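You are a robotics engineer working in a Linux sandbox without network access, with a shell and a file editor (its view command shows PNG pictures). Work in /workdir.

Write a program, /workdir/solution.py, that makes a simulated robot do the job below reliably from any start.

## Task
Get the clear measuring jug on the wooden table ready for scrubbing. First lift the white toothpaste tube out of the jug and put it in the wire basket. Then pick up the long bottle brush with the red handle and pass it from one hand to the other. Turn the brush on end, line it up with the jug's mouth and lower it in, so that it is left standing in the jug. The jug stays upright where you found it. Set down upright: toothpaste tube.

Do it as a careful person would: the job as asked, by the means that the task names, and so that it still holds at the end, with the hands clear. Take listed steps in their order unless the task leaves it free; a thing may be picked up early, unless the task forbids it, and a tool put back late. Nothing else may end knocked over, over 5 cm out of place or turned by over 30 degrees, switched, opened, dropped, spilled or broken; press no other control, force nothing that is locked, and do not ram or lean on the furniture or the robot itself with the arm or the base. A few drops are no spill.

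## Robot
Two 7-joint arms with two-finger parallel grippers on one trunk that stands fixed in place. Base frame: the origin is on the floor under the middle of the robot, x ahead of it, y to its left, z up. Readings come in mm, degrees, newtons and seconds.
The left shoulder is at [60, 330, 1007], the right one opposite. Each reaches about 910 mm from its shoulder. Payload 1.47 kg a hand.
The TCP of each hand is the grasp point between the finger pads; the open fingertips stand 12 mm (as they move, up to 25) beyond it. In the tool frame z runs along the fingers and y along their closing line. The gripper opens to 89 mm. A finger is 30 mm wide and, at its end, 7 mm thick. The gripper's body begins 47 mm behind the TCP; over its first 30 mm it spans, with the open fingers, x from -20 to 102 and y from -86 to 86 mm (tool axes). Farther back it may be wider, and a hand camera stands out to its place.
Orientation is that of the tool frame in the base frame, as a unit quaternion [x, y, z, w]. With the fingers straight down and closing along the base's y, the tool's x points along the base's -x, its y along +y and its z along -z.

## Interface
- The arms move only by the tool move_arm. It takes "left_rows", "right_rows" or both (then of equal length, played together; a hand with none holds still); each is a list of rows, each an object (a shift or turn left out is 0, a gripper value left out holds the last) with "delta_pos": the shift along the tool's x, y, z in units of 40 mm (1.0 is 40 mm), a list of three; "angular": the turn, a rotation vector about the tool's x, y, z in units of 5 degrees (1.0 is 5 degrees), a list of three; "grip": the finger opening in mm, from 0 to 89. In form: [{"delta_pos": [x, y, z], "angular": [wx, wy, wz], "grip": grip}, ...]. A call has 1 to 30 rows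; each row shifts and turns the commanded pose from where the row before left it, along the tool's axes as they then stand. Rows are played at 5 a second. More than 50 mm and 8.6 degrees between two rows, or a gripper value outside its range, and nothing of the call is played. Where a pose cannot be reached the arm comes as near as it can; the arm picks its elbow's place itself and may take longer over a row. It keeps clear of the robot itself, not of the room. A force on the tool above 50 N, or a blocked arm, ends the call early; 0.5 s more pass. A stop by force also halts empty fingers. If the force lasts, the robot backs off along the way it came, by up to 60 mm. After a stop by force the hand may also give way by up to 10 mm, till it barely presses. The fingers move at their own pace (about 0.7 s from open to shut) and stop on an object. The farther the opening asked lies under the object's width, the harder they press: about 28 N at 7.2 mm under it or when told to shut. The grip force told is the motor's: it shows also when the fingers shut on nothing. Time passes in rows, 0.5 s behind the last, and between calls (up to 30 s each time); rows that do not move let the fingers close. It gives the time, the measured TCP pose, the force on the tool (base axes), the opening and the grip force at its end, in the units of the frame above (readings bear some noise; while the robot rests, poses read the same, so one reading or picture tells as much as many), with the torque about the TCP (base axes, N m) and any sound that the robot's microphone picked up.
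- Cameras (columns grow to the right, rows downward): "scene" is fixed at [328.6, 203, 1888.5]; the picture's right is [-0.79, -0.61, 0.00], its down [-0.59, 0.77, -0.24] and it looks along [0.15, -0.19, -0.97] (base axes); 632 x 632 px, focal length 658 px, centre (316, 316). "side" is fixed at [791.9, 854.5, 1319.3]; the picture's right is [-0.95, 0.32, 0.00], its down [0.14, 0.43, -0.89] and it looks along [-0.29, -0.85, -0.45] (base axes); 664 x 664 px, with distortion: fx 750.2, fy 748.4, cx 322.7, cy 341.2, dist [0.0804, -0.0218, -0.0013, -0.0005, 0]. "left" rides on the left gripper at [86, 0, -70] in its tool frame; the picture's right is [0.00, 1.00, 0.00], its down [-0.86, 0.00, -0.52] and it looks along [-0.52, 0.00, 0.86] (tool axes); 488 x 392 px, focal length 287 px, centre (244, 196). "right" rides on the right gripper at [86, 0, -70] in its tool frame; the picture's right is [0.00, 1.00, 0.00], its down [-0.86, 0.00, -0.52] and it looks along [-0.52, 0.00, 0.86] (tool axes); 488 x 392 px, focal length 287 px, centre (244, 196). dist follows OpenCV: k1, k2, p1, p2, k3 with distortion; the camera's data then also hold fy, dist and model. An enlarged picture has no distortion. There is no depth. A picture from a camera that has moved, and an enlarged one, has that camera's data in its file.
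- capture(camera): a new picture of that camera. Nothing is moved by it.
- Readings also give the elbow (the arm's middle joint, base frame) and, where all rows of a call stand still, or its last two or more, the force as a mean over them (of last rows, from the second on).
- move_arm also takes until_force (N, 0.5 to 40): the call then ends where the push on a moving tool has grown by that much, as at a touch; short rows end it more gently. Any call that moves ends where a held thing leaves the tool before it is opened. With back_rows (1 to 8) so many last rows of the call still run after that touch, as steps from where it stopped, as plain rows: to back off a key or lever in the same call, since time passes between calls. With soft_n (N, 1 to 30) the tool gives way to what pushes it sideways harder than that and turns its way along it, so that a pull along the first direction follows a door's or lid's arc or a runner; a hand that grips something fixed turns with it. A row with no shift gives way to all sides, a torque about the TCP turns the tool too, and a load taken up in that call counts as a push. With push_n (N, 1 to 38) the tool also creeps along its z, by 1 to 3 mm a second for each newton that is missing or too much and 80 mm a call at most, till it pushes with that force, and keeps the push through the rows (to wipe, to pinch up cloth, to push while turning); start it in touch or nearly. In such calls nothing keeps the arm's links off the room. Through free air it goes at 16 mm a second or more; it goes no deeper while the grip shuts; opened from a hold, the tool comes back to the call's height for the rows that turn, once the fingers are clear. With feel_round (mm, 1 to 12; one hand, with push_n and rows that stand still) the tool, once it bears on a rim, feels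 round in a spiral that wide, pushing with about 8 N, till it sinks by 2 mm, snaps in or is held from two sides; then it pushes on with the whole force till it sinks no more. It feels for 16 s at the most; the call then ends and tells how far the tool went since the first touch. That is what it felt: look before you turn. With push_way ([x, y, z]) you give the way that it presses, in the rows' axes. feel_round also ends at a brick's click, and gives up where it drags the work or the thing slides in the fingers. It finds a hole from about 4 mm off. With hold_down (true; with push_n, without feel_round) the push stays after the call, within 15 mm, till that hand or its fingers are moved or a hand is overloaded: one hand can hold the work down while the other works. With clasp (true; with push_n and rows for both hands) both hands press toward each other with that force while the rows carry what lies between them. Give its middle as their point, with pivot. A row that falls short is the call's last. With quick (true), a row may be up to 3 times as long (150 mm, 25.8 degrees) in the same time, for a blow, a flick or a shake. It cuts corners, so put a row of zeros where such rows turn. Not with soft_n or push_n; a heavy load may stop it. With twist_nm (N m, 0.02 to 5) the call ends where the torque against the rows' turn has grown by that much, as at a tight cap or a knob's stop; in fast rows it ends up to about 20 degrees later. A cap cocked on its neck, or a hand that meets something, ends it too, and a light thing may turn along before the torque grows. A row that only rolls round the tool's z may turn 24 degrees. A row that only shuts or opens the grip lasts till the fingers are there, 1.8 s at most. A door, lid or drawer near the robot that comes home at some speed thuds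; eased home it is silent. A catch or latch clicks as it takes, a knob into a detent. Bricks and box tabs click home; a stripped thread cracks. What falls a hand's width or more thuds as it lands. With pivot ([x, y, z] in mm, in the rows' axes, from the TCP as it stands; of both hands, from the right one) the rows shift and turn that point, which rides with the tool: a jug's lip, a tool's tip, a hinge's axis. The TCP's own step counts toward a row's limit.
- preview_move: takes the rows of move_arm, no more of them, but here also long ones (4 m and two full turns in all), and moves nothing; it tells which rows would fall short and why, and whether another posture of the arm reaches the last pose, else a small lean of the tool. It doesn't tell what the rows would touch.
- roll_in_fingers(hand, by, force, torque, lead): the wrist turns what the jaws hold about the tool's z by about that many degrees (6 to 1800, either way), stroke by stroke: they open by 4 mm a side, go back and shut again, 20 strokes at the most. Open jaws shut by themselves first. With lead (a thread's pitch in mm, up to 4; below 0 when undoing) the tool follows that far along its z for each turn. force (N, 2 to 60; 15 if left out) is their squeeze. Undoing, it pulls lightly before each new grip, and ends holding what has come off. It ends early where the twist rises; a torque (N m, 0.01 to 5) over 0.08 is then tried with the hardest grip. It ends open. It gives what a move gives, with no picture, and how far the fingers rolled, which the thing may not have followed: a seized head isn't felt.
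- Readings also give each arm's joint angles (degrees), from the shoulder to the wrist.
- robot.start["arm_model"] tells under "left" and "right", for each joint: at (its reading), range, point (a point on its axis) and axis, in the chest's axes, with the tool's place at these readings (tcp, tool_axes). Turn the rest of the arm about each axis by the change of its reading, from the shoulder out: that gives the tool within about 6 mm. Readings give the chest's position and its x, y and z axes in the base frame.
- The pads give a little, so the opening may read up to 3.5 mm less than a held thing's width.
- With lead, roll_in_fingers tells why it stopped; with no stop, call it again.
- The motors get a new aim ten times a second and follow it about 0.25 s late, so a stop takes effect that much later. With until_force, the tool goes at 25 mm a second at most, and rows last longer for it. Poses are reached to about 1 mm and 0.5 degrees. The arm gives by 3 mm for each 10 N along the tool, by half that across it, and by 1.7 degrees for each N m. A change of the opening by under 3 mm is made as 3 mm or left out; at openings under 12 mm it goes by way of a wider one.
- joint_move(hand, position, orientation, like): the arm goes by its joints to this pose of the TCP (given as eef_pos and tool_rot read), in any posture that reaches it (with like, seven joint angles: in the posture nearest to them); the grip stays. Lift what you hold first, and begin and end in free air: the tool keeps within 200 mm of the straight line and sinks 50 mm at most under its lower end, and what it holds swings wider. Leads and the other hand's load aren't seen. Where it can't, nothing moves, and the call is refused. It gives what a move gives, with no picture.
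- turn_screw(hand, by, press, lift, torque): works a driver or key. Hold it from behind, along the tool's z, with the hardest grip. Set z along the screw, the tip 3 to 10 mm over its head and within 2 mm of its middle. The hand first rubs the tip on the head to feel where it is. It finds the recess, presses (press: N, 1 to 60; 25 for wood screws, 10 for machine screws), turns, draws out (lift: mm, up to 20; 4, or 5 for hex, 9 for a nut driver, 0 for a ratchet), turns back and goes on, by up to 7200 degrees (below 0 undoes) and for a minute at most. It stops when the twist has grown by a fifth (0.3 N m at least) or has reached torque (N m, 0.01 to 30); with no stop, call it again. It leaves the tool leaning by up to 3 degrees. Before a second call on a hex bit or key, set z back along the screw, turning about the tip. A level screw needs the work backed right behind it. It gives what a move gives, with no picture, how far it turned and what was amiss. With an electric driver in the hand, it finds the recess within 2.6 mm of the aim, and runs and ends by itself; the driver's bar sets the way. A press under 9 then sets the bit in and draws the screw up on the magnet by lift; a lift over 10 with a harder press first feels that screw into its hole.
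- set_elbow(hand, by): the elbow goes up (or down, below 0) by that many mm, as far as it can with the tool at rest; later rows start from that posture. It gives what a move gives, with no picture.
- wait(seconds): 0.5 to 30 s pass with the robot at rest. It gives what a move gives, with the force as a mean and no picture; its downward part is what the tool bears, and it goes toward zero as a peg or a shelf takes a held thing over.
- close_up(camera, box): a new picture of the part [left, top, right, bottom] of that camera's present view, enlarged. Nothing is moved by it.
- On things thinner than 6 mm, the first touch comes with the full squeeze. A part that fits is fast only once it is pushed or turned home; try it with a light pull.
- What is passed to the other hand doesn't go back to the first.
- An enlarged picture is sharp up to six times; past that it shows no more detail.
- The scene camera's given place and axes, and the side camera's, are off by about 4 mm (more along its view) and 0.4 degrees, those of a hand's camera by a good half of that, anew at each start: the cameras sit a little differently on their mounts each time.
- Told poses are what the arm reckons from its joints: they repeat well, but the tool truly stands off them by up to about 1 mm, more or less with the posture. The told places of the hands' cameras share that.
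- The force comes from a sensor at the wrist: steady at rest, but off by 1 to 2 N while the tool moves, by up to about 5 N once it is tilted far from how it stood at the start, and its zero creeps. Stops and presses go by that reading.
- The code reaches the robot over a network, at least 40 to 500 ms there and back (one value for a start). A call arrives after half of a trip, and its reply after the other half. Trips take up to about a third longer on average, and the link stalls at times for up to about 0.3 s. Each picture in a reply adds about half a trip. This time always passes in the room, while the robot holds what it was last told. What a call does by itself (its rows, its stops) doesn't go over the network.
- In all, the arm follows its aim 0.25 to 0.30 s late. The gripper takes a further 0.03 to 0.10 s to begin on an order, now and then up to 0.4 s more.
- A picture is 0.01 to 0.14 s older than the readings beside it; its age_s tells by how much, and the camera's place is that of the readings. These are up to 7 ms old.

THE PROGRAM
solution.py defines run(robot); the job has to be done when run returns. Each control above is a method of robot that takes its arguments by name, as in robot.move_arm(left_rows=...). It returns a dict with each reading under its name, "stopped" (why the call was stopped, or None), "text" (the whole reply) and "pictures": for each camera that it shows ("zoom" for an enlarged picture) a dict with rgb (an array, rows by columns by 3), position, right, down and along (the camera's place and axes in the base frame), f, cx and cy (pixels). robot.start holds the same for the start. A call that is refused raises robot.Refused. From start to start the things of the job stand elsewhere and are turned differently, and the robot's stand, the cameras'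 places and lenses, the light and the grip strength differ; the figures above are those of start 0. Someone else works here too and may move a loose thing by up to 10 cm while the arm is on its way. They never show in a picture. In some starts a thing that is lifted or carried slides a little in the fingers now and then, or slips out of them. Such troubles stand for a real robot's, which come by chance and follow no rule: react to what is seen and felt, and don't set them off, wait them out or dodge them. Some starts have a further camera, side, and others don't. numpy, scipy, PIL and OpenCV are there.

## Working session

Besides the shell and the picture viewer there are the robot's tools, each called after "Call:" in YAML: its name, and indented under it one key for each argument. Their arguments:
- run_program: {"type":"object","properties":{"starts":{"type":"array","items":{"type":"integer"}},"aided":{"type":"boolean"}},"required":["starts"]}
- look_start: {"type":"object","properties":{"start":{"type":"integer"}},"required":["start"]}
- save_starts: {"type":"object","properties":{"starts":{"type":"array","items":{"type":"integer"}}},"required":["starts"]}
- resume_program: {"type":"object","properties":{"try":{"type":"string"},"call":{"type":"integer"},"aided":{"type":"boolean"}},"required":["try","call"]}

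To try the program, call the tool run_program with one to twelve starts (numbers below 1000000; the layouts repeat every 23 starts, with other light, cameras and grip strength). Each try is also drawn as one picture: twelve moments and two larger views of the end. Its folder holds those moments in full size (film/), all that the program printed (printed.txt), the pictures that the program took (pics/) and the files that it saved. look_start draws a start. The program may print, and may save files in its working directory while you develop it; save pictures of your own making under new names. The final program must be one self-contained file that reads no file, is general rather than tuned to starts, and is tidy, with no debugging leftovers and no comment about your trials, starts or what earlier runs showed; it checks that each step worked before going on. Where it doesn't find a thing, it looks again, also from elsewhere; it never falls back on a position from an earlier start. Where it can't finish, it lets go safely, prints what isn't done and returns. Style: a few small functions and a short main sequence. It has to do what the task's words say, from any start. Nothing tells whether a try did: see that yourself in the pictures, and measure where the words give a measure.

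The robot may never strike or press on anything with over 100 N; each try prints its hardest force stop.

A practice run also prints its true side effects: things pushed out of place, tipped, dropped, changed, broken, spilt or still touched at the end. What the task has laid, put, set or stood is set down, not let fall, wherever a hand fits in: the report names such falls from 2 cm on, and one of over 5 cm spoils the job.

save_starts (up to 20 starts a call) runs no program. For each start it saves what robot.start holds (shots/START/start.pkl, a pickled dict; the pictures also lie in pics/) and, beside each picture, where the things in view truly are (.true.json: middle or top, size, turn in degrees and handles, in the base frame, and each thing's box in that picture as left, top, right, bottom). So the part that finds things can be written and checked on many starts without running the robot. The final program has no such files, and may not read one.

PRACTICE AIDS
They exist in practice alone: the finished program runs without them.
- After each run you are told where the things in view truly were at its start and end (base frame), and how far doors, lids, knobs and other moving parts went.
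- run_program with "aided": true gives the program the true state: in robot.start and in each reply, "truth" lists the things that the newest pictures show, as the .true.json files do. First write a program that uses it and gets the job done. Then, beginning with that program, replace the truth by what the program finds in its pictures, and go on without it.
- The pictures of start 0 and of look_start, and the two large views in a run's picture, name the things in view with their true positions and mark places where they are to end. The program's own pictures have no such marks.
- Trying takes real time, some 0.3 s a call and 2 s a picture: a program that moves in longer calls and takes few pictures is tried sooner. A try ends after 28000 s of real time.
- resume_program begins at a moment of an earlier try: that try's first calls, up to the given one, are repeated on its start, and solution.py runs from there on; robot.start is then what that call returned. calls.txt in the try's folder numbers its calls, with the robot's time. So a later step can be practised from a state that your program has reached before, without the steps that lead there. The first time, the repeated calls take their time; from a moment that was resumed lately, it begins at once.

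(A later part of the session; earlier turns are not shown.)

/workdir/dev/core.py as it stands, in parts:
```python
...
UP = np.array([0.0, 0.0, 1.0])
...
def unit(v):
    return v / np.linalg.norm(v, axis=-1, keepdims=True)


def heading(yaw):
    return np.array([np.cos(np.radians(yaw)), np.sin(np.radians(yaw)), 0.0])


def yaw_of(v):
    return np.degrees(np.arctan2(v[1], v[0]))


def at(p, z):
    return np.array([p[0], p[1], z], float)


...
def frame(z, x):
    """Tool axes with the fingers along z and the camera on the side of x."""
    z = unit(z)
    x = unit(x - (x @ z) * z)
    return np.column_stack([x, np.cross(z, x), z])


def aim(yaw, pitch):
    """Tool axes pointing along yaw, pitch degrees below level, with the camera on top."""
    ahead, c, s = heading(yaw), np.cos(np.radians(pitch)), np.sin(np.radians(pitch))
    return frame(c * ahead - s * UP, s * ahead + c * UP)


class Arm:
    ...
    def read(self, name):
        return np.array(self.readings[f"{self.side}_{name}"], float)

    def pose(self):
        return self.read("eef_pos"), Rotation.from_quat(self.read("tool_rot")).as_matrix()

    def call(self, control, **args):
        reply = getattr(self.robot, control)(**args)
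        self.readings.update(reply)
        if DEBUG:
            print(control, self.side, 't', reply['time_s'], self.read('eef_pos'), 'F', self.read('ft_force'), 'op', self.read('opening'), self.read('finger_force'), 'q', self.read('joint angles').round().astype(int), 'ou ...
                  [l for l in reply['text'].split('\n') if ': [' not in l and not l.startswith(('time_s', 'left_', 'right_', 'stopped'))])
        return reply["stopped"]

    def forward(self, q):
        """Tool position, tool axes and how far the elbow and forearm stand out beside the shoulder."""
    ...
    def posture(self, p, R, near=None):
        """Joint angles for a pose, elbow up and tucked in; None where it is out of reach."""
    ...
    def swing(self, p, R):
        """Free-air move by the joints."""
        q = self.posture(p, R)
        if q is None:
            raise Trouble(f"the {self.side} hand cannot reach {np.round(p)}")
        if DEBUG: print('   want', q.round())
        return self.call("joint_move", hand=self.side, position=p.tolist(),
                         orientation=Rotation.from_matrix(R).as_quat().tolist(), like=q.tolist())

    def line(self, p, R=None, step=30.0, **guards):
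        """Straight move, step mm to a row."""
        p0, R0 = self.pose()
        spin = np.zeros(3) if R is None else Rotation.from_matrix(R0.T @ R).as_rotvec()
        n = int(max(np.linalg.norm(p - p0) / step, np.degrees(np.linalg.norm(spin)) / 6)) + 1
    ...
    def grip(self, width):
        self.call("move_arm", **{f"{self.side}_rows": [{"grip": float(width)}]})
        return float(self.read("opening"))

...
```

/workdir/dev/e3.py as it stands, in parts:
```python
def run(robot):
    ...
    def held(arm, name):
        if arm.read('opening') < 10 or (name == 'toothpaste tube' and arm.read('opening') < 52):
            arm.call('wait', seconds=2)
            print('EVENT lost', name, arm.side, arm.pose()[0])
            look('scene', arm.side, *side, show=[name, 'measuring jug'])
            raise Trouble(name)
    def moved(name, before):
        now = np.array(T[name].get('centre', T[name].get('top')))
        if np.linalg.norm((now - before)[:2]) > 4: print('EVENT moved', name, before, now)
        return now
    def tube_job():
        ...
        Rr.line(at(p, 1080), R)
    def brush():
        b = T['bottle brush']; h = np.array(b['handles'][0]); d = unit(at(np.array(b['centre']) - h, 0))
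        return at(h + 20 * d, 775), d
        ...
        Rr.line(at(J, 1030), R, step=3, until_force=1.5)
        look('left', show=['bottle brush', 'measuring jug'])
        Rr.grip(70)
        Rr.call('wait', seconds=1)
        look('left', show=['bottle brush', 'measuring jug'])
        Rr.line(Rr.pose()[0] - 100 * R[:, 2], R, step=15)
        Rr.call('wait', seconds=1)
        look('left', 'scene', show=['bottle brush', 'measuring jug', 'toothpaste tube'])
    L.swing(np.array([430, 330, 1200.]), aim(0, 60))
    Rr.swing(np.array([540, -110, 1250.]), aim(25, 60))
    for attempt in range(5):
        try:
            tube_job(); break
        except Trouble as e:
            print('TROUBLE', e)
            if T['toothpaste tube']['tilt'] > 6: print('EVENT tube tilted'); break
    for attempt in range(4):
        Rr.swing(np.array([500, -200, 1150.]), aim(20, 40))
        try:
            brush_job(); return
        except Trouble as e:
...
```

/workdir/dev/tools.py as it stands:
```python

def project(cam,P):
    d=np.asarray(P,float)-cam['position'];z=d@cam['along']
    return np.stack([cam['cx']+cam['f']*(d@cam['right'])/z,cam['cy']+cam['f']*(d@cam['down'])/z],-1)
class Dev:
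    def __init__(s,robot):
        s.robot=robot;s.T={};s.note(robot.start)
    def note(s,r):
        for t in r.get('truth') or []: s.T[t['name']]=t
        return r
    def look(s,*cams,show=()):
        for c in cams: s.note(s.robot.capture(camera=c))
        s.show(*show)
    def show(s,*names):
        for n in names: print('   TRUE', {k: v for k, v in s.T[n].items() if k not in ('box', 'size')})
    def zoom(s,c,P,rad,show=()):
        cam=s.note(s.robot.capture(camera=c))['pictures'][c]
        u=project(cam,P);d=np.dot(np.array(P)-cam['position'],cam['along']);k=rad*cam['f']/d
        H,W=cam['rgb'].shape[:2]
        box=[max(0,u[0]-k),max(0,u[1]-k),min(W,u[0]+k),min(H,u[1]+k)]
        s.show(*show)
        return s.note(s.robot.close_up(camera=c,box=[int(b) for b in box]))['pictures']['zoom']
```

Call:
resume_program:
  try: "runs/011_start4"
  call: 51
  aided: true

```text
start 4: the program ran to its end; ended at 91 s after 29 calls; force stops 0; side effects: none; picture: runs/012_start4/film.png
truly, at the start (base frame, mm): toothpaste tube middle [780.0, 93.0, 836.0], turned -90.0 degrees; basket top [593.0, -296.0, 755.0], turned -160.0 degrees; bottle brush middle [557.0, 207.0, 782.0], turned 100.0 degrees; measuring jug middle [780.0, 78.0, 822.0], turned -90.0 degrees; wire basket middle [593.0, -296.0, 825.0], turned -160.0 degrees
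truly, at the end (base frame, mm): toothpaste tube middle [614.0, -292.0, 837.0], turned -87.0 degrees; basket top [593.0, -296.0, 755.0], turned -160.0 degrees; bottle brush middle [499.0, 160.0, 778.0], turned 109.0 degrees; measuring jug middle [780.0, 78.0, 822.0], turned -90.0 degrees; navy bottle lid middle [1063.0, -4.0, 922.0], turned to -0.0 degrees (shut 0.0, open 150.0); navy bottle lid middle [1045.0, -132.0, 922.0], turned to -0.0 degrees (shut 0.0, open 150.0); wet wipe middle [929.0, -86.0, 759.0], its own corners [[940.0, -67.0, 756.0], [975.0, -44.0, 753.0], [880.0, -133.0, 772.0], [888.0, -145.0, 750.0]], 27% lying open; cream bottle lid middle [1068.0, 136.0, 882.0], turned to -0.0 degrees (shut 0.0, open 150.0); navy bottle middle [1063.0, -4.0, 834.0], turned -98.0 degrees; navy bottle middle [1045.0, -132.0, 834.0], turned -86.0 degrees; cream bottle middle [1068.0, 136.0, 813.0], turned -87.0 degrees; yellow bottle lid middle [1044.0, 289.0, 907.0], turned to -0.0 degrees (shut 0.0, open 150.0); wire basket middle [593.0, -296.0, 825.0], turned -160.0 degrees
truly, parts that move: navy bottle lid turns from 0 (shut) to 150 (open) degrees: -0 at the start, -0 to -0 on the way, -0 at the end; cream bottle lid turns from 0 (shut) to 150 (open) degrees: -0 at the start, -0 to -0 on the way, -0 at the end; yellow bottle lid turns from 0 (shut) to 150 (open) degrees: -0 at the start, -0 to -0 on the way, -0 at the end; navy bottle lid turns from 0 (shut) to 150 (open) degrees: -0 at the start, -0 to -0 on the way, -0 at the end; navy bottle lid turns from 0 (shut) to 150 (open) degrees: -0 at the start, -0 to -0 on the way, -0 at the end
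, 'tilt': 0, 'foot_top_z': [750.0, 895.0], 'handles': [[780.0, -2.0, 830.0]]}
dir [-47.5  87.1  12.3]
move_arm right t 73.6 [ 832.6   66.2 1234.8] F [ 0.1  0.6 -0.1] op 0.0 22.1 q [-150  -63  163   19   29   25  -14] out 2  ['right hand out of reach, approached as far as the arm can: row 3 (row 3: joint 3 at its end (1 is at the shoulder); short by 30.0 mm and 0.0 degrees)']
move_arm right t 76.8 [ 832.9   66.5 1099.2] F [ 0.1  0.5 -0.2] op 0.0 22.0 q [-136  -57  151   48   88    9  -65] out -47  []
   TRUE {'name': 'bottle brush', 'centre': [499.0, 160.0, 778.0], 'yaw': 109.0, 'tilt': 72, 'foot_top_z': [734.0, 822.0], 'handles': [[553.0, 61.0, 764.0]]}
   TRUE {'name': 'measuring jug', 'centre': [780.0, 78.0, 822.0], 'yaw': -90.0, 'tilt': 0, 'foot_top_z': [750.0, 895.0], 'handles': [[780.0, -2.0, 830.0]]}
move_arm right t 82.5 [ 832.4   66.2 1029.4] F [0.3 0.4 0. ] op 0.0 22.4 q [-133  -63  143   49  114   11  -84] out -67  []
   TRUE {'name': 'bottle brush', 'centre': [499.0, 160.0, 778.0], 'yaw': 109.0, 'tilt': 72, 'foot_top_z': [734.0, 822.0], 'handles': [[553.0, 61.0, 764.0]]}
   TRUE {'name': 'measuring jug', 'centre': [780.0, 78.0, 822.0], 'yaw': -90.0, 'tilt': 0, 'foot_top_z': [750.0, 895.0], 'handles': [[780.0, -2.0, 830.0]]}
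move_arm right t 84.3 [ 832.4   66.3 1029.7] F [ 0.3  0.5 -0.1] op 70.0 0.1 q [-133  -63  143   49  114   11  -84] out -67  []
wait right t 85.8 [ 832.4   66.3 1029.7] F [ 0.2  0.4 -0.1] op 70.0 0.1 q [-133  -63  143   49  114   11  -84] out -67  []
   TRUE {'name': 'bottle brush', 'centre': [499.0, 160.0, 778.0], 'yaw': 109.0, 'tilt': 72, 'foot_top_z': [734.0, 822.0], 'handles': [[553.0, 61.0, 764.0]]}
   TRUE {'name': 'measuring jug', 'centre': [780.0, 78.0, 822.0], 'yaw': -90.0, 'tilt': 0, 'foot_top_z': [750.0, 895.0], 'handles': [[780.0, -2.0, 830.0]]}
move_arm right t 88.3 [ 749.    17.3 1055. ] F [0.7 0.4 0.1] op 70.0 0.0 q [-118  -38  136   84  138   17 -116] out -46  []
wait right t 89.9 [ 749.2   17.8 1055.3] F [0.2 0.5 0. ] op 70.0 0.0 q [-118  -38  137   84  138   16 -116] out -46  []
   TRUE {'name': 'bottle brush', 'centre': [499.0, 160.0, 778.0], 'yaw': 109.0, 'tilt': 72, 'foot_top_z': [734.0, 822.0], 'handles': [[553.0, 61.0, 764.0]]}
   TRUE {'name': 'measuring jug', 'centre': [780.0, 78.0, 822.0], 'yaw': -90.0, 'tilt': 0, 'foot_top_z': [750.0, 895.0], 'handles': [[780.0, -2.0, 830.0]]}
   TRUE {'name': 'toothpaste tube', 'centre': [614.0, -292.0, 837.0], 'yaw': -87.0, 'tilt': 0, 'foot_top_z': [755.0, 920.0]}
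```

```bash
cd /workdir && head -c 4500 runs/012_start4/printed.txt; cat runs/012_start4/calls.txt | tail -32
```

```text
   TRUE {'name': 'bottle brush', 'centre': [499.0, 160.0, 778.0], 'yaw': 109.0, 'tilt': 72, 'foot_top_z': [734.0, 822.0], 'handles': [[553.0, 61.0, 764.0]]}
   TRUE {'name': 'measuring jug', 'centre': [780.0, 78.0, 822.0], 'yaw': -90.0, 'tilt': 0, 'foot_top_z': [750.0, 895.0], 'handles': [[780.0, -2.0, 830.0]]}
move_arm right t 63.9 [ 658.2   24.6 1236.2] F [-0.1  1.  -0.2] op 0.0 21.9 q [-138   -8  174  103   35   -7  -33] out 65  []
   TRUE {'name': 'bottle brush', 'centre': [499.0, 160.0, 778.0], 'yaw': 109.0, 'tilt': 72, 'foot_top_z': [734.0, 822.0], 'handles': [[553.0, 61.0, 764.0]]}
move_arm right t 66.7 [ 780.3   90.9 1235.7] F [0.3 0.6 0. ] op 0.0 22.1 q [-132  -44  150   55   50   12  -31] out -32  []
   want [ 96. -96. -84. 164.  -9. -51. -87.]
joint_move left t 69.6 [ 519.3  240.7 1100. ] F [ 0.   0.6 -0.5] op 60.5 0.1 q [  -4  -24    1  160  146   68 -156] out 135  []
   TRUE {'name': 'bottle brush', 'centre': [499.0, 160.0, 778.0], 'yaw': 109.0, 'tilt': 72, 'foot_top_z': [734.0, 822.0], 'handles': [[553.0, 61.0, 764.0]]}
   TRUE {'name': 'measuring jug', 'centre': [780.0, 78.0, 822.0], 'yaw': -90.0, 'tilt': 0, 'foot_top_z': [750.0, 895.0], 'handles': [[780.0, -2.0, 830.0]]}
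dir [-47.5  87.1  12.3]
move_arm right t 73.6 [ 832.6   66.2 1234.8] F [ 0.1  0.6 -0.1] op 0.0 22.1 q [-150  -63  163   19   29   25  -14] out 2  ['right hand out of reach, approached as far as the arm can: row 3 (row 3: joint 3 at its end (1 is at the shoulder); short by 30.0 mm and 0.0 degrees)']
move_arm right t 76.8 [ 832.9   66.5 1099.2] F [ 0.1  0.5 -0.2] op 0.0 22.0 q [-136  -57  151   48   88    9  -65] out -47  []
   TRUE {'name': 'bottle brush', 'centre': [499.0, 160.0, 778.0], 'yaw': 109.0, 'tilt': 72, 'foot_top_z': [734.0, 822.0], 'handles': [[553.0, 61.0, 764.0]]}
   TRUE {'name': 'measuring jug', 'centre': [780.0, 78.0, 822.0], 'yaw': -90.0, 'tilt': 0, 'foot_top_z': [750.0, 895.0], 'handles': [[780.0, -2.0, 830.0]]}
move_arm right t 82.5 [ 832.4   66.2 1029.4] F [0.3 0.4 0. ] op 0.0 22.4 q [-133  -63  143   49  114   11  -84] out -67  []
   TRUE {'name': 'bottle brush', 'centre': [499.0, 160.0, 778.0], 'yaw': 109.0, 'tilt': 72, 'foot_top_z': [734.0, 822.0], 'handles': [[553.0, 61.0, 764.0]]}
   TRUE {'name': 'measuring jug', 'centre': [780.0, 78.0, 822.0], 'yaw': -90.0, 'tilt': 0, 'foot_top_z': [750.0, 895.0], 'handles': [[780.0, -2.0, 830.0]]}
move_arm right t 84.3 [ 832.4   66.3 1029.7] F [ 0.3  0.5 -0.1] op 70.0 0.1 q [-133  -63  143   49  114   11  -84] out -67  []
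wait right t 85.8 [ 832.4   66.3 1029.7] F [ 0.2  0.4 -0.1] op 70.0 0.1 q [-133  -63  143   49  114   11  -84] out -67  []
   TRUE {'name': 'bottle brush', 'centre': [499.0, 160.0, 778.0], 'yaw': 109.0, 'tilt': 72, 'foot_top_z': [734.0, 822.0], 'handles': [[553.0, 61.0, 764.0]]}
   TRUE {'name': 'measuring jug', 'centre': [780.0, 78.0, 822.0], 'yaw': -90.0, 'tilt': 0, 'foot_top_z': [750.0, 895.0], 'handles': [[780.0, -2.0, 830.0]]}
move_arm right t 88.3 [ 749.    17.3 1055. ] F [0.7 0.4 0.1] op 70.0 0.0 q [-118  -38  136   84  138   17 -116] out -46  []
wait right t 89.9 [ 749.2   17.8 1055.3] F [0.2 0.5 0. ] op 70.0 0.0 q [-118  -38  137   84  138   16 -116] out -46  []
   TRUE {'name': 'bottle brush', 'centre': [499.0, 160.0, 778.0], 'yaw': 109.0, 'tilt': 72, 'foot_top_z': [734.0, 822.0], 'handles': [[553.0, 61.0, 764.0]]}
   TRUE {'name': 'measuring jug', 'centre': [780.0, 78.0, 822.0], 'yaw': -90.0, 'tilt': 0, 'foot_top_z': [750.0, 895.0], 'handles': [[780.0, -2.0, 830.0]]}
   TRUE {'name': 'toothpaste tube', 'centre': [614.0, -292.0, 837.0], 'yaw': -87.0, 'tilt': 0, 'foot_top_z': [755.0, 920.0]}
49 58.6 s joint_move
50 58.7 s capture
51 61.0 s move_arm
52 61.1 s capture
53 61.3 s capture
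54 63.9 s move_arm
55 64.0 s capture
56 64.1 s capture
57 64.3 s capture
58 66.7 s move_arm
59 69.6 s joint_move
60 69.7 s capture
61 69.9 s capture
62 70.0 s capture
63 73.6 s move_arm
64 76.8 s move_arm
65 76.9 s capture
66 77.0 s capture
67 82.5 s move_arm
68 82.6 s capture
69 82.8 s capture
70 84.3 s move_arm
71 85.8 s wait
72 85.9 s capture
73 86.1 s capture
74 86.2 s capture
75 88.3 s move_arm
76 89.9 s wait
77 90.0 s capture
78 90.2 s capture
79 90.3 s capture
80 90.5 s capture
```

View /workdir/runs/012_start4/film.png

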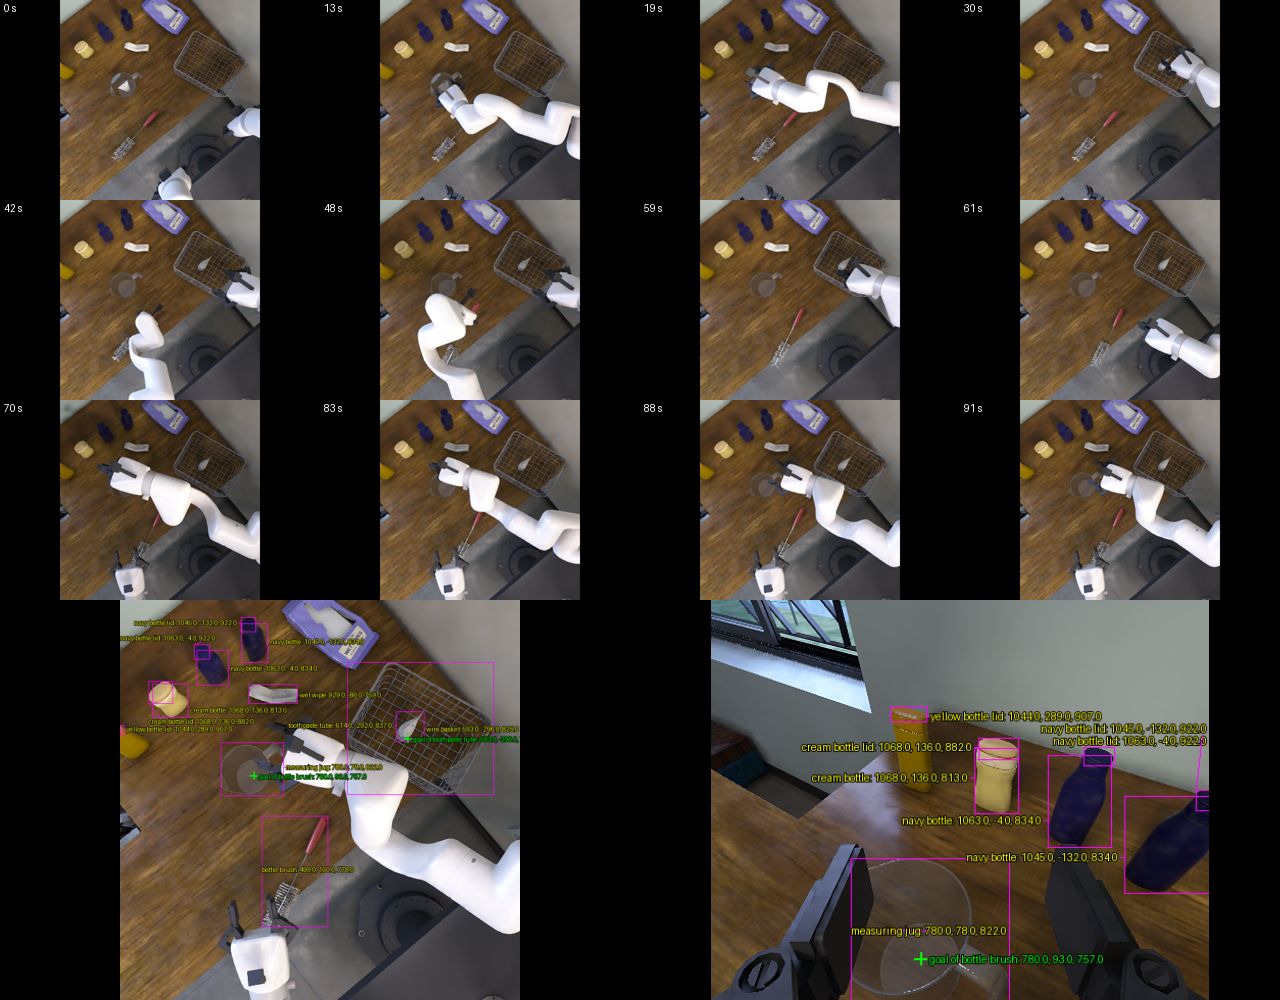

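```bash
cd /workdir && paste runs/011_start4/calls.txt <(head -51 runs/012_start4/calls.txt) | sed -n 20,51p; ls runs/012_start4 runs/012_start4/film; grep -h -B2 REFUSED runs/011_start*/printed.txt | cut -c1-200
```

```text
20 28.6 s move_arm	20 28.6 s move_arm
21 30.3 s move_arm	21 30.3 s move_arm
22 30.4 s capture	22 30.4 s capture
23 32.1 s move_arm	23 32.1 s move_arm
24 33.5 s joint_move	24 33.5 s joint_move
25 33.5 s capture	25 33.5 s capture
26 33.7 s capture	26 33.7 s capture
27 35.9 s joint_move	27 35.9 s joint_move
28 37.1 s move_arm	28 37.1 s move_arm
29 37.2 s capture	29 37.2 s capture
30 38.7 s move_arm	30 38.7 s move_arm
31 38.8 s capture	31 38.8 s capture
32 40.3 s move_arm	32 40.3 s move_arm
33 41.9 s move_arm	33 41.9 s move_arm
34 43.1 s move_arm	34 43.1 s move_arm
35 46.0 s move_arm	35 46.0 s move_arm
36 46.0 s capture	36 46.0 s capture
37 47.6 s joint_move	37 47.6 s joint_move
38 50.9 s joint_move	38 47.8 s joint_move
39 52.0 s move_arm	39 48.8 s move_arm
40 52.0 s capture	40 48.9 s capture
41 52.2 s capture	41 49.1 s capture
42 53.3 s move_arm	42 50.1 s move_arm
43 54.7 s move_arm	43 51.6 s move_arm
44 55.9 s move_arm	44 52.8 s move_arm
45 56.0 s capture	45 52.9 s capture
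46 56.2 s capture	46 53.0 s capture
47 57.4 s move_arm	47 54.3 s move_arm
48 58.9 s move_arm	48 55.8 s move_arm
49 61.6 s joint_move	49 58.6 s joint_move
50 61.7 s capture	50 58.7 s capture
51 64.0 s move_arm	51 61.0 s move_arm
runs/012_start4:
calls.txt
film
film.png
pics
printed.txt
solution.py

runs/012_start4/film:
00_0s.png
01_13s.png
02_19s.png
03_30s.png
04_42s.png
05_48s.png
06_59s.png
07_61s.png
08_70s.png
09_83s.png
10_88s.png
11_91s.png
move_arm right t 88.8 [ 590.3   41.  1229.9] F [1.5 1.6 0. ] op 19.5 27.0 q [ 12   2  15 116 -34 -22 130] out 104  []
   want [ 19.   4.   9. 107. -39.  -9.  37.]
REFUSED it found no way there; nothing moved
--
move_arm right t 75.3 [ 593.5   42.2 1230.2] F [-1.8  0.5  2. ] op 19.6 28.1 q [  1   5  22  99 -95 -16 170] out 111  []
   want [ 11.   4.  16. 108. -47.  -9.  44.]
REFUSED it found no way there; nothing moved
--
move_arm right t 91.3 [ 589.    44.1 1230.2] F [ 1.1 -0.2 -1.1] op 17.2 27.6 q [ 13   2  15 117 -30 -23 128] out 102  []
   want [ 20.   5.   9. 107. -38.  -9.  36.]
REFUSED it found no way there; nothing moved
--
move_arm right t 64.0 [ 591.    41.3 1230.3] F [ 0.3  0.4 -1. ] op 20.0 27.8 q [ 11   2  16 117 -31 -23 129] out 103  []
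   want [ 16.   9.   9. 102. -39.  -7.  36.]
REFUSED it found no way there; nothing moved
--
move_arm right t 71.7 [ 591.6   40.5 1229.9] F [ 0.1  0.4 -0.6] op 19.6 27.8 q [ 12   2  15 116 -34 -23 131] out 104  []
   want [ 16.   9.   9. 102. -40.  -7.  37.]
REFUSED it found no way there; nothing moved
```

```bash
cd /workdir && cat > dev/e6.py <<'E'
DEBUG = False
def run(robot):
    rd = dict(robot.start)
    L, Rr = Arm(robot, 'left', rd), Arm(robot, 'right', rd)
    def go(arm, q, name, tries=2):
        p, R, _ = arm.forward(np.array(q, float))
        for i in range(tries):
            try:
                arm.call("joint_move", hand=arm.side, position=p.tolist(), orientation=Rotation.from_matrix(R).as_quat().tolist(), like=list(map(float, q)))
                print(name, i, 'ok', arm.read('joint angles').round().astype(int)); return True
            except robot.Refused as e:
                print(name, i, 'REFUSED', e)
    go(L, [-27, -22, -10, 116, 46, 76, -84], 'L')
    A = [11, 2, 16, 117, -31, -23, 129]; B = [16, 9, 9, 102, -39, -7, 36]
    go(Rr, A, 'A'); go(Rr, B, 'B')
    go(Rr, A, 'A'); go(Rr, [16, 9, 9, 102, -39, -20, 36], 'B-20')
    go(Rr, A, 'A'); go(Rr, [16, 9, 9, 102, -39, 0, 36], 'B0')
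    go(Rr, A, 'A'); go(Rr, [16, 9, 9, 102, -39, 10, 36], 'B10')
    go(L, [16, 33, 4, 61, 12, 100, -44], 'Lh')
    for k in range(5):
        go(Rr, [-1, -37, 15, 141, 29, 27, -25], 'park', 1); go(Rr, [21, 7, 6, 149, -15, -55, 98], 'pre', 3)
E
cat dev/core.py dev/e6.py > solution.py
```

```text
(no output)
```

Call:
run_program:
  starts: [4]
  aided: true

```text
start 4: the program ran to its end; ended at 60 s after 20 calls; force stops 0; side effects: none; picture: runs/013_start4/film.png
truly, at the start (base frame, mm): toothpaste tube middle [780.0, 93.0, 836.0], turned -90.0 degrees; basket top [593.0, -296.0, 755.0], turned -160.0 degrees; bottle brush middle [557.0, 207.0, 782.0], turned 100.0 degrees; measuring jug middle [780.0, 78.0, 822.0], turned -90.0 degrees; wire basket middle [593.0, -296.0, 825.0], turned -160.0 degrees
truly, at the end (base frame, mm): toothpaste tube middle [780.0, 93.0, 836.0], turned -90.0 degrees; basket top [593.0, -296.0, 755.0], turned -160.0 degrees; bottle brush middle [557.0, 207.0, 782.0], turned 100.0 degrees; measuring jug middle [780.0, 78.0, 822.0], turned -90.0 degrees; wire basket middle [593.0, -296.0, 825.0], turned -160.0 degrees
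L 0 ok [-25 -22 -11 116  46  76 -84]
A 0 ok [ 28   2  -2 117 -32 -24 130]
B 0 ok [ 16   9   9 103 -35  -7  33]
A 0 ok [ 11   2  17 117 -30 -23 128]
B-20 0 ok [ 20   9   3 101 -44 -20  41]
A 0 ok [  7   2  20 118 -29 -23 127]
B0 0 ok [ 13   9  12 102 -41   0  38]
A 0 ok [ -3   2  31 117 -29 -23 127]
B10 0 ok [ 11   9  14 102 -41  10  37]
Lh 0 ok [ 16  33   4  61  12 100 -44]
park 0 ok [  0 -37  14 141  29  26 -25]
pre 0 ok [ 18   7   9 149 -14 -55  97]
park 0 ok [  0 -37  14 141  28  26 -24]
pre 0 ok [ 18   7   9 149 -15 -55  97]
park 0 ok [  0 -37  14 141  28  27 -24]
pre 0 ok [ 18   7   9 149 -15 -55  98]
park 0 ok [  0 -37  14 141  28  27 -24]
pre 0 ok [ 17   7  11 149 -15 -55  97]
park 0 ok [  0 -37  14 141  28  27 -24]
pre 0 ok [ 17   7  10 149 -14 -55  97]
```

```bash
cd /workdir && python3 - <<'E'
s=open('dev/core.py').read()
s=s.replace('''        return self.call("joint_move", hand=self.side, position=p.tolist(),
                         orientation=Rotation.from_matrix(R).as_quat().tolist(), like=q.tolist())
''','''        try:
            return self.call("joint_move", hand=self.side, position=p.tolist(),
                             orientation=Rotation.from_matrix(R).as_quat().tolist(), like=q.tolist())
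        except self.robot.Refused as e:
            if DEBUG: print('EVENT refused', self.side, p, e)
            return self.line(p, R)
''')
s=s.replace("'F', self.read('ft_force'),","'F', self.read('ft_force'), 'M', self.read('torque') * 100,")
open('dev/core.py','w').write(s)
s=open('dev/e3.py').read()
a=s.index('    def brush():'); b=s.index("    L.swing(np.array([430, 330, 1200.])")
s=s[:a]+'''    def axis():
        b = T['bottle brush']; h = np.array(b['handles'][0]); return h, unit(np.array(b['centre']) - h)
    def inhand(arm):
        h, d = axis(); p, R = arm.pose(); s = (p - h) @ d
        print('INHAND', arm.side, 's %.0f' % s, 'off', R.T @ (h + s * d - p), 'dir', R.T @ d * 100, 'world', d * 100)
    def brush():
        h, d = axis(); d = unit(at(d, 0))
        return at(h + 85 * d, 778), d
    def brush_job():
        look('left', 'scene', show=['bottle brush'])
        G, d = brush(); B = np.array(T['bottle brush']['centre'])
        qs = [(L.posture(G, frame(-UP, s * d)), s) for s in (1, -1)]
        s = min((x for x in qs if x[0] is not None), key=lambda x: abs(x[0][6]))[1]
        R = frame(-UP, s * d)
        L.swing(at(G, 960), R); L.grip(45)
        look('left'); B = moved('bottle brush', B); G, d = brush(); R = frame(-UP, s * d)
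        L.line(at(G, 820), R, step=25)
        L.line(G, R, step=5, until_force=5)
        L.grip(0)
        L.line(at(G, 1000), R, step=25); held(L, 'bottle brush')
        L.call('wait', seconds=0.5)
        look('left'); inhand(L)
        d = heading(110); H = np.array([570, 130, 1030.]); n = heading(20)
        RL = frame(-UP - 0.36 * n, s * d)
        L.swing(H - 9 * RL[:, 2], RL); held(L, 'bottle brush')
        RR = frame(n + 0.27 * d - 0.2 * UP, -d)
        Rr.swing(H - 95 * d - 110 * RR[:, 2], RR); Rr.grip(55); held(L, 'bottle brush')
        look('left', 'right'); inhand(L)
        h, d = axis()
        G = h - 10 * d
        RR = frame(n + 0.27 * d - 0.2 * UP, -d)
        Rr.line(G - 50 * RR[:, 2], RR); Rr.line(G - 5 * RR[:, 2], RR, step=12)
        Rr.grip(0)
        look('right', *side); inhand(Rr)
        L.grip(55)
        p, RL = L.pose(); L.line(p - 60 * RL[:, 2], step=20); held(Rr, 'bottle brush')
        L.swing(np.array([480, 450, 1200.]), aim(-40, 40))
        look('left', 'right'); inhand(Rr)
        def jug(): return np.array(T['measuring jug']['centre']) - 15 * heading(T['measuring jug']['yaw'])
        J = jug(); J0 = np.array(T['measuring jug']['centre'])
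        y = yaw_of(J - Rr.shoulder); R = aim(y, 15)
        Rr.swing(at(J - 40 * heading(y), 1225), Rr.pose()[1]); held(Rr, 'bottle brush')
        Rr.swing(at(J - 40 * heading(y), 1225), R); held(Rr, 'bottle brush')
        Rr.swing(at(J, 1215), R); held(Rr, 'bottle brush')
        L.swing(at(J + 300 * heading(y + 80), 1100), aim(y - 100, 0))
        look('left', 'scene', 'right', show=['measuring jug']); inhand(Rr)
        moved('measuring jug', J0); J = jug()
        h, d = axis()
        Rr.line(at(J, 1215) - at(h + 200 * d - Rr.pose()[0], 0), R); J = Rr.pose()[0]
        Rr.line(at(J, 1010), R, step=5, until_force=2); held(Rr, 'bottle brush')
        look('left', show=['bottle brush', 'measuring jug']); inhand(Rr)
        Rr.grip(70)
        Rr.call('wait', seconds=1)
        look('left', show=['bottle brush', 'measuring jug']); inhand(Rr)
        Rr.line(Rr.pose()[0] - 120 * R[:, 2], R, step=10)
        Rr.call('wait', seconds=1)
        look('left', 'scene', 'right', show=['bottle brush', 'measuring jug', 'toothpaste tube']); inhand(Rr)
'''+s[b:]
s=s.replace("if arm.read('opening') < 10 or","if arm.read('opening') < 1 or")
s=s.replace("    for attempt in range(5):\n        try:\n            tube_job(); break","    for attempt in range(5):\n        try:\n            tube_job(); break")
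open('dev/e7.py','w').write(s)
E
cat dev/core.py dev/tools.py dev/e7.py > solution.py
```

```text
(no output)
```

Call:
run_program:
  starts: [4]
  aided: true

```text
start 4: the program ran to its end; ended at 82 s after 65 calls; force stops 0; side effects: toothpaste tube tipped; toothpaste tube was dropped, not set down; toothpaste tube was let fall 24 cm into its place; picture: runs/014_start4/film.png
truly, at the start (base frame, mm): toothpaste tube middle [780.0, 93.0, 836.0], turned -90.0 degrees; basket top [593.0, -296.0, 755.0], turned -160.0 degrees; bottle brush middle [557.0, 207.0, 782.0], turned 100.0 degrees; measuring jug middle [780.0, 78.0, 822.0], turned -90.0 degrees; wire basket middle [593.0, -296.0, 825.0], turned -160.0 degrees
truly, at the end (base frame, mm): toothpaste tube middle [713.0, -88.0, 761.0], turned 149.0 degrees; basket top [593.0, -296.0, 755.0], turned -160.0 degrees; bottle brush middle [783.0, 88.0, 915.0], turned -61.0 degrees; measuring jug middle [780.0, 80.0, 822.0], turned -90.0 degrees; navy bottle lid middle [1063.0, -4.0, 922.0], turned to -0.0 degrees (shut 0.0, open 150.0); wet wipe middle [929.0, -86.0, 759.0], its own corners [[940.0, -67.0, 756.0], [975.0, -44.0, 753.0], [880.0, -133.0, 772.0], [888.0, -145.0, 750.0]], 27% lying open; navy bottle lid middle [1045.0, -132.0, 922.0], turned to -0.0 degrees (shut 0.0, open 150.0); yellow bottle lid middle [1044.0, 289.0, 907.0], turned to -0.0 degrees (shut 0.0, open 150.0); wire basket middle [593.0, -296.0, 825.0], turned -160.0 degrees; cream bottle lid middle [1068.0, 136.0, 882.0], turned to -0.0 degrees (shut 0.0, open 150.0); navy bottle middle [1063.0, -4.0, 834.0], turned -98.0 degrees
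truly, parts that move: navy bottle lid turns from 0 (shut) to 150 (open) degrees: -0 at the start, -0 to -0 on the way, -0 at the end; cream bottle lid turns from 0 (shut) to 150 (open) degrees: -0 at the start, -0 to -0 on the way, -0 at the end; yellow bottle lid turns from 0 (shut) to 150 (open) degrees: -0 at the start, -0 to -0 on the way, -0 at the end; navy bottle lid turns from 0 (shut) to 150 (open) degrees: -0 at the start, -0 to -0 on the way, -0 at the end; navy bottle lid turns from 0 (shut) to 150 (open) degrees: -0 at the start, -0 to -0 on the way, -0 at the end
s -12 off [1.4 0.5 5.9] dir [-96.7  -7.6  24.1] world [ -5.3   6.2 -99.7]
move_arm right t 65.0 [ 785.8   79.1 1215.8] F [ 0.4  0.2 -0.7] M [-1.  2.  3.] op 17.3 27.8 q [ 24  39   8  63 -11   3   6] out 30  []
move_arm right t 71.6 [ 786.3   79.7 1068.4] F [ 0.1  0.6 -0.6] M [-3.  3. -4.] op 17.3 27.7 q [ 28  45   0  77  -9 -17   8] out 16  []
move_arm right t 73.7 [ 786.6   79.6 1041.1] F [0.5 0.7 0.2] M [ 2. -3. -3.] op 17.3 28.0 q [ 28  48  -1  78  -8 -20   8] out 11 stopped in row 8 (right hand): the force on the tool changed by as much as was asked; the commanded pose now lies on the row's line, as far along as the tool got []
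   TRUE {'name': 'bottle brush', 'centre': [785.0, 90.0, 916.0], 'yaw': -70.0, 'tilt': 95, 'foot_top_z': [749.0, 1083.0], 'handles': [[791.0, 83.0, 1029.0]]}
   TRUE {'name': 'measuring jug', 'centre': [780.0, 80.0, 822.0], 'yaw': -90.0, 'tilt': 0, 'foot_top_z': [750.0, 895.0], 'handles': [[780.0, -1.0, 830.0]]}
INHAND right s -12 off [1.4 0.3 5.5] dir [-96.6  -7.8  24.7] world [ -5.3   6.2 -99.7]
move_arm right t 75.1 [ 786.6   79.5 1040.8] F [0.2 0.6 0.1] M [-3.  5. -3.] op 70.4 0.0 q [ 28  48  -1  78  -8 -20   8] out 11  []
wait right t 76.7 [ 786.6   79.5 1040.9] F [0.3 0.6 0.1] M [-3.  4. -2.] op 70.4 0.0 q [ 28  48  -1  78  -8 -20   8] out 11  []
   TRUE {'name': 'bottle brush', 'centre': [781.0, 88.0, 916.0], 'yaw': -55.0, 'tilt': 95, 'foot_top_z': [749.0, 1082.0], 'handles': [[785.0, 79.0, 1029.0]]}
   TRUE {'name': 'measuring jug', 'centre': [780.0, 80.0, 822.0], 'yaw': -90.0, 'tilt': 0, 'foot_top_z': [750.0, 895.0], 'handles': [[780.0, -1.0, 830.0]]}
INHAND right s -12 off [-0.5  0.6 -1.7] dir [-95.9  -8.6  27. ] world [ -3.5   7.9 -99.6]
move_arm right t 80.1 [ 686.8   21.5 1071.9] F [0.3 0.4 0. ] M [-1.  3.  0.] op 70.4 0.1 q [ 30  24  -4 112  -7 -31   7] out 48  []
wait right t 81.7 [ 687.1   21.6 1071.8] F [ 0.3  0.4 -0.1] M [-1.  2. -1.] op 70.4 0.1 q [ 30  24  -4 112  -7 -31   7] out 48  []
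   TRUE {'name': 'bottle brush', 'centre': [783.0, 88.0, 915.0], 'yaw': -61.0, 'tilt': 95, 'foot_top_z': [749.0, 1082.0], 'handles': [[787.0, 80.0, 1029.0]]}
   TRUE {'name': 'measuring jug', 'centre': [780.0, 80.0, 822.0], 'yaw': -90.0, 'tilt': 0, 'foot_top_z': [750.0, 895.0], 'handles': [[780.0, -1.0, 830.0]]}
   TRUE {'name': 'toothpaste tube', 'centre': [713.0, -88.0, 761.0], 'yaw': 149.0, 'tilt': 96, 'foot_top_z': [734.0, 789.0]}
INHAND right s -43 off [ 30.5   4.  111.4] dir [-96.1  -7.6  26.6] world [ -3.5   7.  -99.7]
```

```bash
cd /workdir && cut -c1-230 runs/014_start4/printed.txt | head -70
```

```text
   want [  1. -41.  -1. 125.  -1.  66.   1.]
joint_move left t 3.6 [ 429.6  329.7 1199.6] F [0.2 0.1 0.1] M [-3.  8. -2.] op 88.7 0.0 q [  2 -41  -1 125  -1  66   1] out 145  []
   want [13. -9. 10. 91.  3. 68. -2.]
joint_move right t 7.3 [ 540.2 -110.1 1250.1] F [ 0.2  0.3 -0.1] M [-4.  2. -1.] op 88.7 0.0 q [15 -8  9 91  2 68 -2] out 123  []
   want [ 43.  35.  -6.  83. -64.  32.  88.]
joint_move right t 10.3 [690.   93.1 983.1] F [-0.4  0.4  0. ] M [-4. -2. -4.] op 88.7 0.2 q [ 45  35  -8  83 -63  31  88] out -23  []
move_arm right t 11.4 [689.9  93.1 983.2] F [ 0.   0.2 -0.2] M [-2. -2. -2.] op 72.0 0.2 q [ 44  35  -8  83 -63  31  88] out -23  []
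move_arm right t 12.7 [755.4  94.2 938.3] F [0.3 0.6 0.3] M [-4.  6. -5.] op 72.0 0.0 q [ 39  50  -7  67 -60  29  82] out -35  []
move_arm right t 14.4 [780.   91.7 899.7] F [0.4 0.4 0.2] M [-5.  5. -4.] op 72.0 0.0 q [ 37  58  -7  59 -58  28  81] out -39  []
move_arm right t 16.2 [780.   92.1 899. ] F [ 0.1  0.5 -0.1] M [-5.  1. -5.] op 55.3 16.5 q [ 37  58  -7  58 -58  28  81] out -39  []
move_arm right t 18.8 [ 780.    93.  1094.8] F [ 0.2  0.5 -1.2] M [-5.  5. -4.] op 56.0 17.9 q [ 21  45  18  58 -41  27  34] out 21  []
   TRUE {'name': 'toothpaste tube', 'centre': [784.0, 95.0, 992.0], 'yaw': -72.0, 'tilt': 0, 'foot_top_z': [909.0, 1075.0]}
   want [ -9. -14.  15. 137.  21.   1. -16.]
joint_move right t 20.6 [ 753.3   38.7 1112.8] F [-2.7  1.9 -2.4] M [ -4. -36. -24.] op 48.8 0.0 q [ 15  31  16  78 -31  19  26] out 62 stopped (right hand): the held thing left the tool; the commanded pose is now the measured one
wait right t 23.2 [ 757.8   33.5 1119.5] F [0.  0.4 0. ] M [-4.  1. -4.] op 48.8 0.1 q [ 14  31  17  77 -31  19  25] out 64  []
EVENT lost toothpaste tube right [ 757.8   33.5 1119.5]
   TRUE {'name': 'toothpaste tube', 'centre': [713.0, -88.0, 761.0], 'yaw': 149.0, 'tilt': 96, 'foot_top_z': [734.0, 789.0]}
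   TRUE {'name': 'measuring jug', 'centre': [780.0, 80.0, 822.0], 'yaw': -90.0, 'tilt': 0, 'foot_top_z': [750.0, 895.0], 'handles': [[780.0, -1.0, 830.0]]}
TROUBLE toothpaste tube
EVENT tube tilted
   want [ -1. -37.  15. 141.  29.  27. -25.]
joint_move right t 25.9 [ 499.7 -200.1 1150. ] F [0.5 0.3 0. ] M [-4.  6. -1.] op 48.8 0.1 q [  0 -37  14 142  28  26 -25] out 124  []
   TRUE {'name': 'bottle brush', 'centre': [557.0, 207.0, 782.0], 'yaw': 100.0, 'tilt': 0, 'foot_top_z': [750.0, 815.0], 'handles': [[574.0, 96.0, 763.0]]}
   want [ 15.  10.   2. 105.  -0.  64. -64.]
joint_move left t 28.6 [561.6 179.4 959.6] F [ 0.2 -0.2  0.1] M [4. 0. 1.] op 88.7 0.1 q [ 14  10   3 105   0  64 -64] out 109  []
move_arm left t 29.8 [560.5 180.2 959.8] F [0.2 0.1 0.2] M [-1.  2.  1.] op 44.8 0.1 q [ 13  10   3 106   0  64 -64] out 109  []
move_arm left t 31.8 [561.9 180.3 819.9] F [ 0.2 -0.4  0. ] M [5. 1. 1.] op 44.8 0.0 q [ 14  21   3 115  -2  44 -63] out 97  []
move_arm left t 34.2 [560.8 180.2 778.2] F [0.  0.  0.1] M [1. 0. 2.] op 44.8 0.0 q [ 13  26   4 116  -2  38 -63] out 93  []
move_arm left t 35.5 [560.6 180.2 778. ] F [0.1 0.1 0.4] M [13.  4.  0.] op 3.2 25.1 q [ 13  26   4 116  -2  38 -63] out 93  []
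move_arm left t 38.1 [ 560.3  179.7 1000.8] F [ 0.2  0.3 -0.9] M [-3.  4.  0.] op 3.2 25.1 q [ 12   9   5 101  -1  70 -64] out 111  []
wait left t 39.2 [ 560.6  179.7 1000.3] F [ 0.1 -0.2 -0.8] M [4. 1. 0.] op 3.2 24.8 q [ 12   9   5 101  -1  70 -64] out 111  []
INHAND left s 86 off [-0.1 -1.1  0.4] dir [-98.3  -1.  -18.2] world [-13.2  97.4  18.4]
   want [ 15.  31.   2.  62.  11. 103. -53.]
joint_move left t 41.0 [ 572.8  130.7 1039. ] F [ 0.1 -0.1 -0.5] M [ 2. -2. -1.] op 3.2 24.9 q [ 14  31   2  62  10 103 -52] out 86  []
   want [ 28.   4.   5. 150.  -2. -53.  94.]
joint_move right t 44.2 [ 513.8  -21.2 1050.7] F [ 0.5  0.6 -0.2] M [-1.  2.  0.] op 48.8 0.0 q [ 31   4   3 150  -2 -53  93] out 86  []
move_arm right t 45.2 [ 513.9  -21.3 1050.7] F [0.3 0.6 0. ] M [-1.  3. -2.] op 54.7 0.2 q [ 31   4   3 150  -2 -53  93] out 87  []
INHAND left s 87 off [-0.1 -1.2  0.4] dir [-98.6  -0.5 -17. ] world [-28.1  94.7  15.8]
move_arm right t 46.7 [ 560.6   11.6 1029.8] F [-0.1  0.6  0.3] M [-4.  5. -5.] op 54.7 0.0 q [ 27  18   8 138   0 -57 100] out 55  []
move_arm right t 48.1 [ 596.9   36.8 1023.8] F [0.  0.5 0. ] M [-1.  2. -4.] op 54.7 0.1 q [ 28  24   8 128   1 -54  98] out 39  []
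move_arm right t 49.6 [ 596.1   36.7 1023. ] F [0.  1.3 0. ] M [-55.  -7. -18.] op 17.6 28.1 q [ 29  24   7 128   2 -54  97] out 37  []
INHAND right s -12 off [1.4 1.3 6. ] dir [-96.7  -6.1  24.6] world [-29.1  93.5  20.3]
move_arm left t 51.3 [ 572.8  130.7 1038.4] F [ 0.1  0.1 -0.2] M [1. 0. 0.] op 55.3 0.0 q [ 14  31   3  62  10 103 -52] out 86  []
move_arm left t 52.7 [ 589.5  137.7 1089.5] F [ 0.3 -0.2  0. ] M [ 5.  3. -4.] op 55.3 0.0 q [ 13  49   4  23  10 124 -49] out 74  ['left hand out of reach, approached as far as the arm can: row 4 (row 4: the arm is stretched; sho
   want [-30. -21.  -7. 115.  47.  77. -84.]
joint_move left t 55.4 [ 479.6  449.9 1200.1] F [ 0.2  0.2 -0.1] M [-4.  6. -4.] op 55.3 0.1 q [-28 -21  -9 115  46  77 -84] out 102  []
INHAND right s -11 off [1.4 0.7 5.6] dir [-96.6  -7.2  25. ] world [-28.9  93.   22.8]
   want [ 18.  31.  15.  80. -11. -12. 104.]
joint_move right t 57.6 [ 745.7   74.2 1224.7] F [ 0.3  0.4 -0.5] M [-7.  1. -1.] op 17.3 28.1 q [ 18  31  16  80 -10 -12 103] out 53  []
   want [ 22.  29.   8.  76. -25.  -0.  21.]
joint_move right t 60.2 [ 745.7   74.9 1225.4] F [ 0.3  0.6 -0.6] M [-2.  3. -3.] op 17.3 28.2 q [ 22  30   8  76 -26   0  22] out 50  []
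   want [ 27.  40.   4.  62. -11.   3.   8.]
joint_move right t 61.4 [ 780.1   94.3 1214.5] F [ 0.5  0.4 -0.9] M [ 1. -1.  1.] op 17.3 27.5 q [ 27  40   4  62 -11   3   8] out 21  []
   want [ -32.   30.    4.   89.   85.   96. -119.]
joint_move left t 63.5 [ 674.9  376.6 1099.8] F [-0.3  0.5 -0.3] M [-5.  5. -5.] op 55.3 0.0 q [ -32   30    5   88   84   95 -119] out 229  []
   TRUE {'name': 'measuring jug', 'centre': [780.0, 80.0, 822.0], 'yaw': -90.0, 'tilt': 0, 'foot_top_z': [750.0, 895.0], 'handles': [[780.0, -1.0, 830.0]]}
INHAND right s -12 off [1.4 0.5 5.9] dir [-96.7  -7.6  24.1] world [ -5.3   6.2 -99.7]
move_arm right t 65.0 [ 785.8   79.1 1215.8] F [ 0.4  0.2 -0.7] M [-1.  2.  3.] op 17.3 27.8 q [ 24  39   8  63 -11   3   6] out 30  []
move_arm right t 71.6 [ 786.3   79.7 1068.4] F [ 0.1  0.6 -0.6] M [-3.  3. -4.] op 17.3 27.7 q [ 28  45   0  77  -9 -17   8] out 16  []
move_arm right t 73.7 [ 786.6   79.6 1041.1] F [0.5 0.7 0.2] M [ 2. -3. -3.] op 17.3 28.0 q [ 28  48  -1  78  -8 -20   8] out 11 stopped in row 8 (right hand): the force on the tool changed by as much as was asked; the commanded p
   TRUE {'name': 'bottle brush', 'centre': [785.0, 90.0, 916.0], 'yaw': -70.0, 'tilt': 95, 'foot_top_z': [749.0, 1083.0], 'handles': [[791.0, 83.0, 1029.0]]}
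   TRUE {'name': 'measuring jug', 'centre': [780.0, 80.0, 822.0], 'yaw': -90.0, 'tilt': 0, 'foot_top_z': [750.0, 895.0], 'handles': [[780.0, -1.0, 830.0]]}
INHAND right s -12 off [1.4 0.3 5.5] dir [-96.6  -7.8  24.7] world [ -5.3   6.2 -99.7]
move_arm right t 75.1 [ 786.6   79.5 1040.8] F [0.2 0.6 0.1] M [-3.  5. -3.] op 70.4 0.0 q [ 28  48  -1  78  -8 -20   8] out 11  []
wait right t 76.7 [ 786.6   79.5 1040.9] F [0.3 0.6 0.1] M [-3.  4. -2.] op 70.4 0.0 q [ 28  48  -1  78  -8 -20   8] out 11  []
   TRUE {'name': 'bottle brush', 'centre': [781.0, 88.0, 916.0], 'yaw': -55.0, 'tilt': 95, 'foot_top_z': [749.0, 1082.0], 'handles': [[785.0, 79.0, 1029.0]]}
   TRUE {'name': 'measuring jug', 'centre': [780.0, 80.0, 822.0], 'yaw': -90.0, 'tilt': 0, 'foot_top_z': [750.0, 895.0], 'handles': [[780.0, -1.0, 830.0]]}
INHAND right s -12 off [-0.5  0.6 -1.7] dir [-95.9  -8.6  27. ] world [ -3.5   7.9 -99.6]
move_arm right t 80.1 [ 686.8   21.5 1071.9] F [0.3 0.4 0. ] M [-1.  3.  0.] op 70.4 0.1 q [ 30  24  -4 112  -7 -31   7] out 48  []
wait right t 81.7 [ 687.1   21.6 1071.8] F [ 0.3  0.4 -0.1] M [-1.  2. -1.] op 70.4 0.1 q [ 30  24  -4 112  -7 -31   7] out 48  []
```

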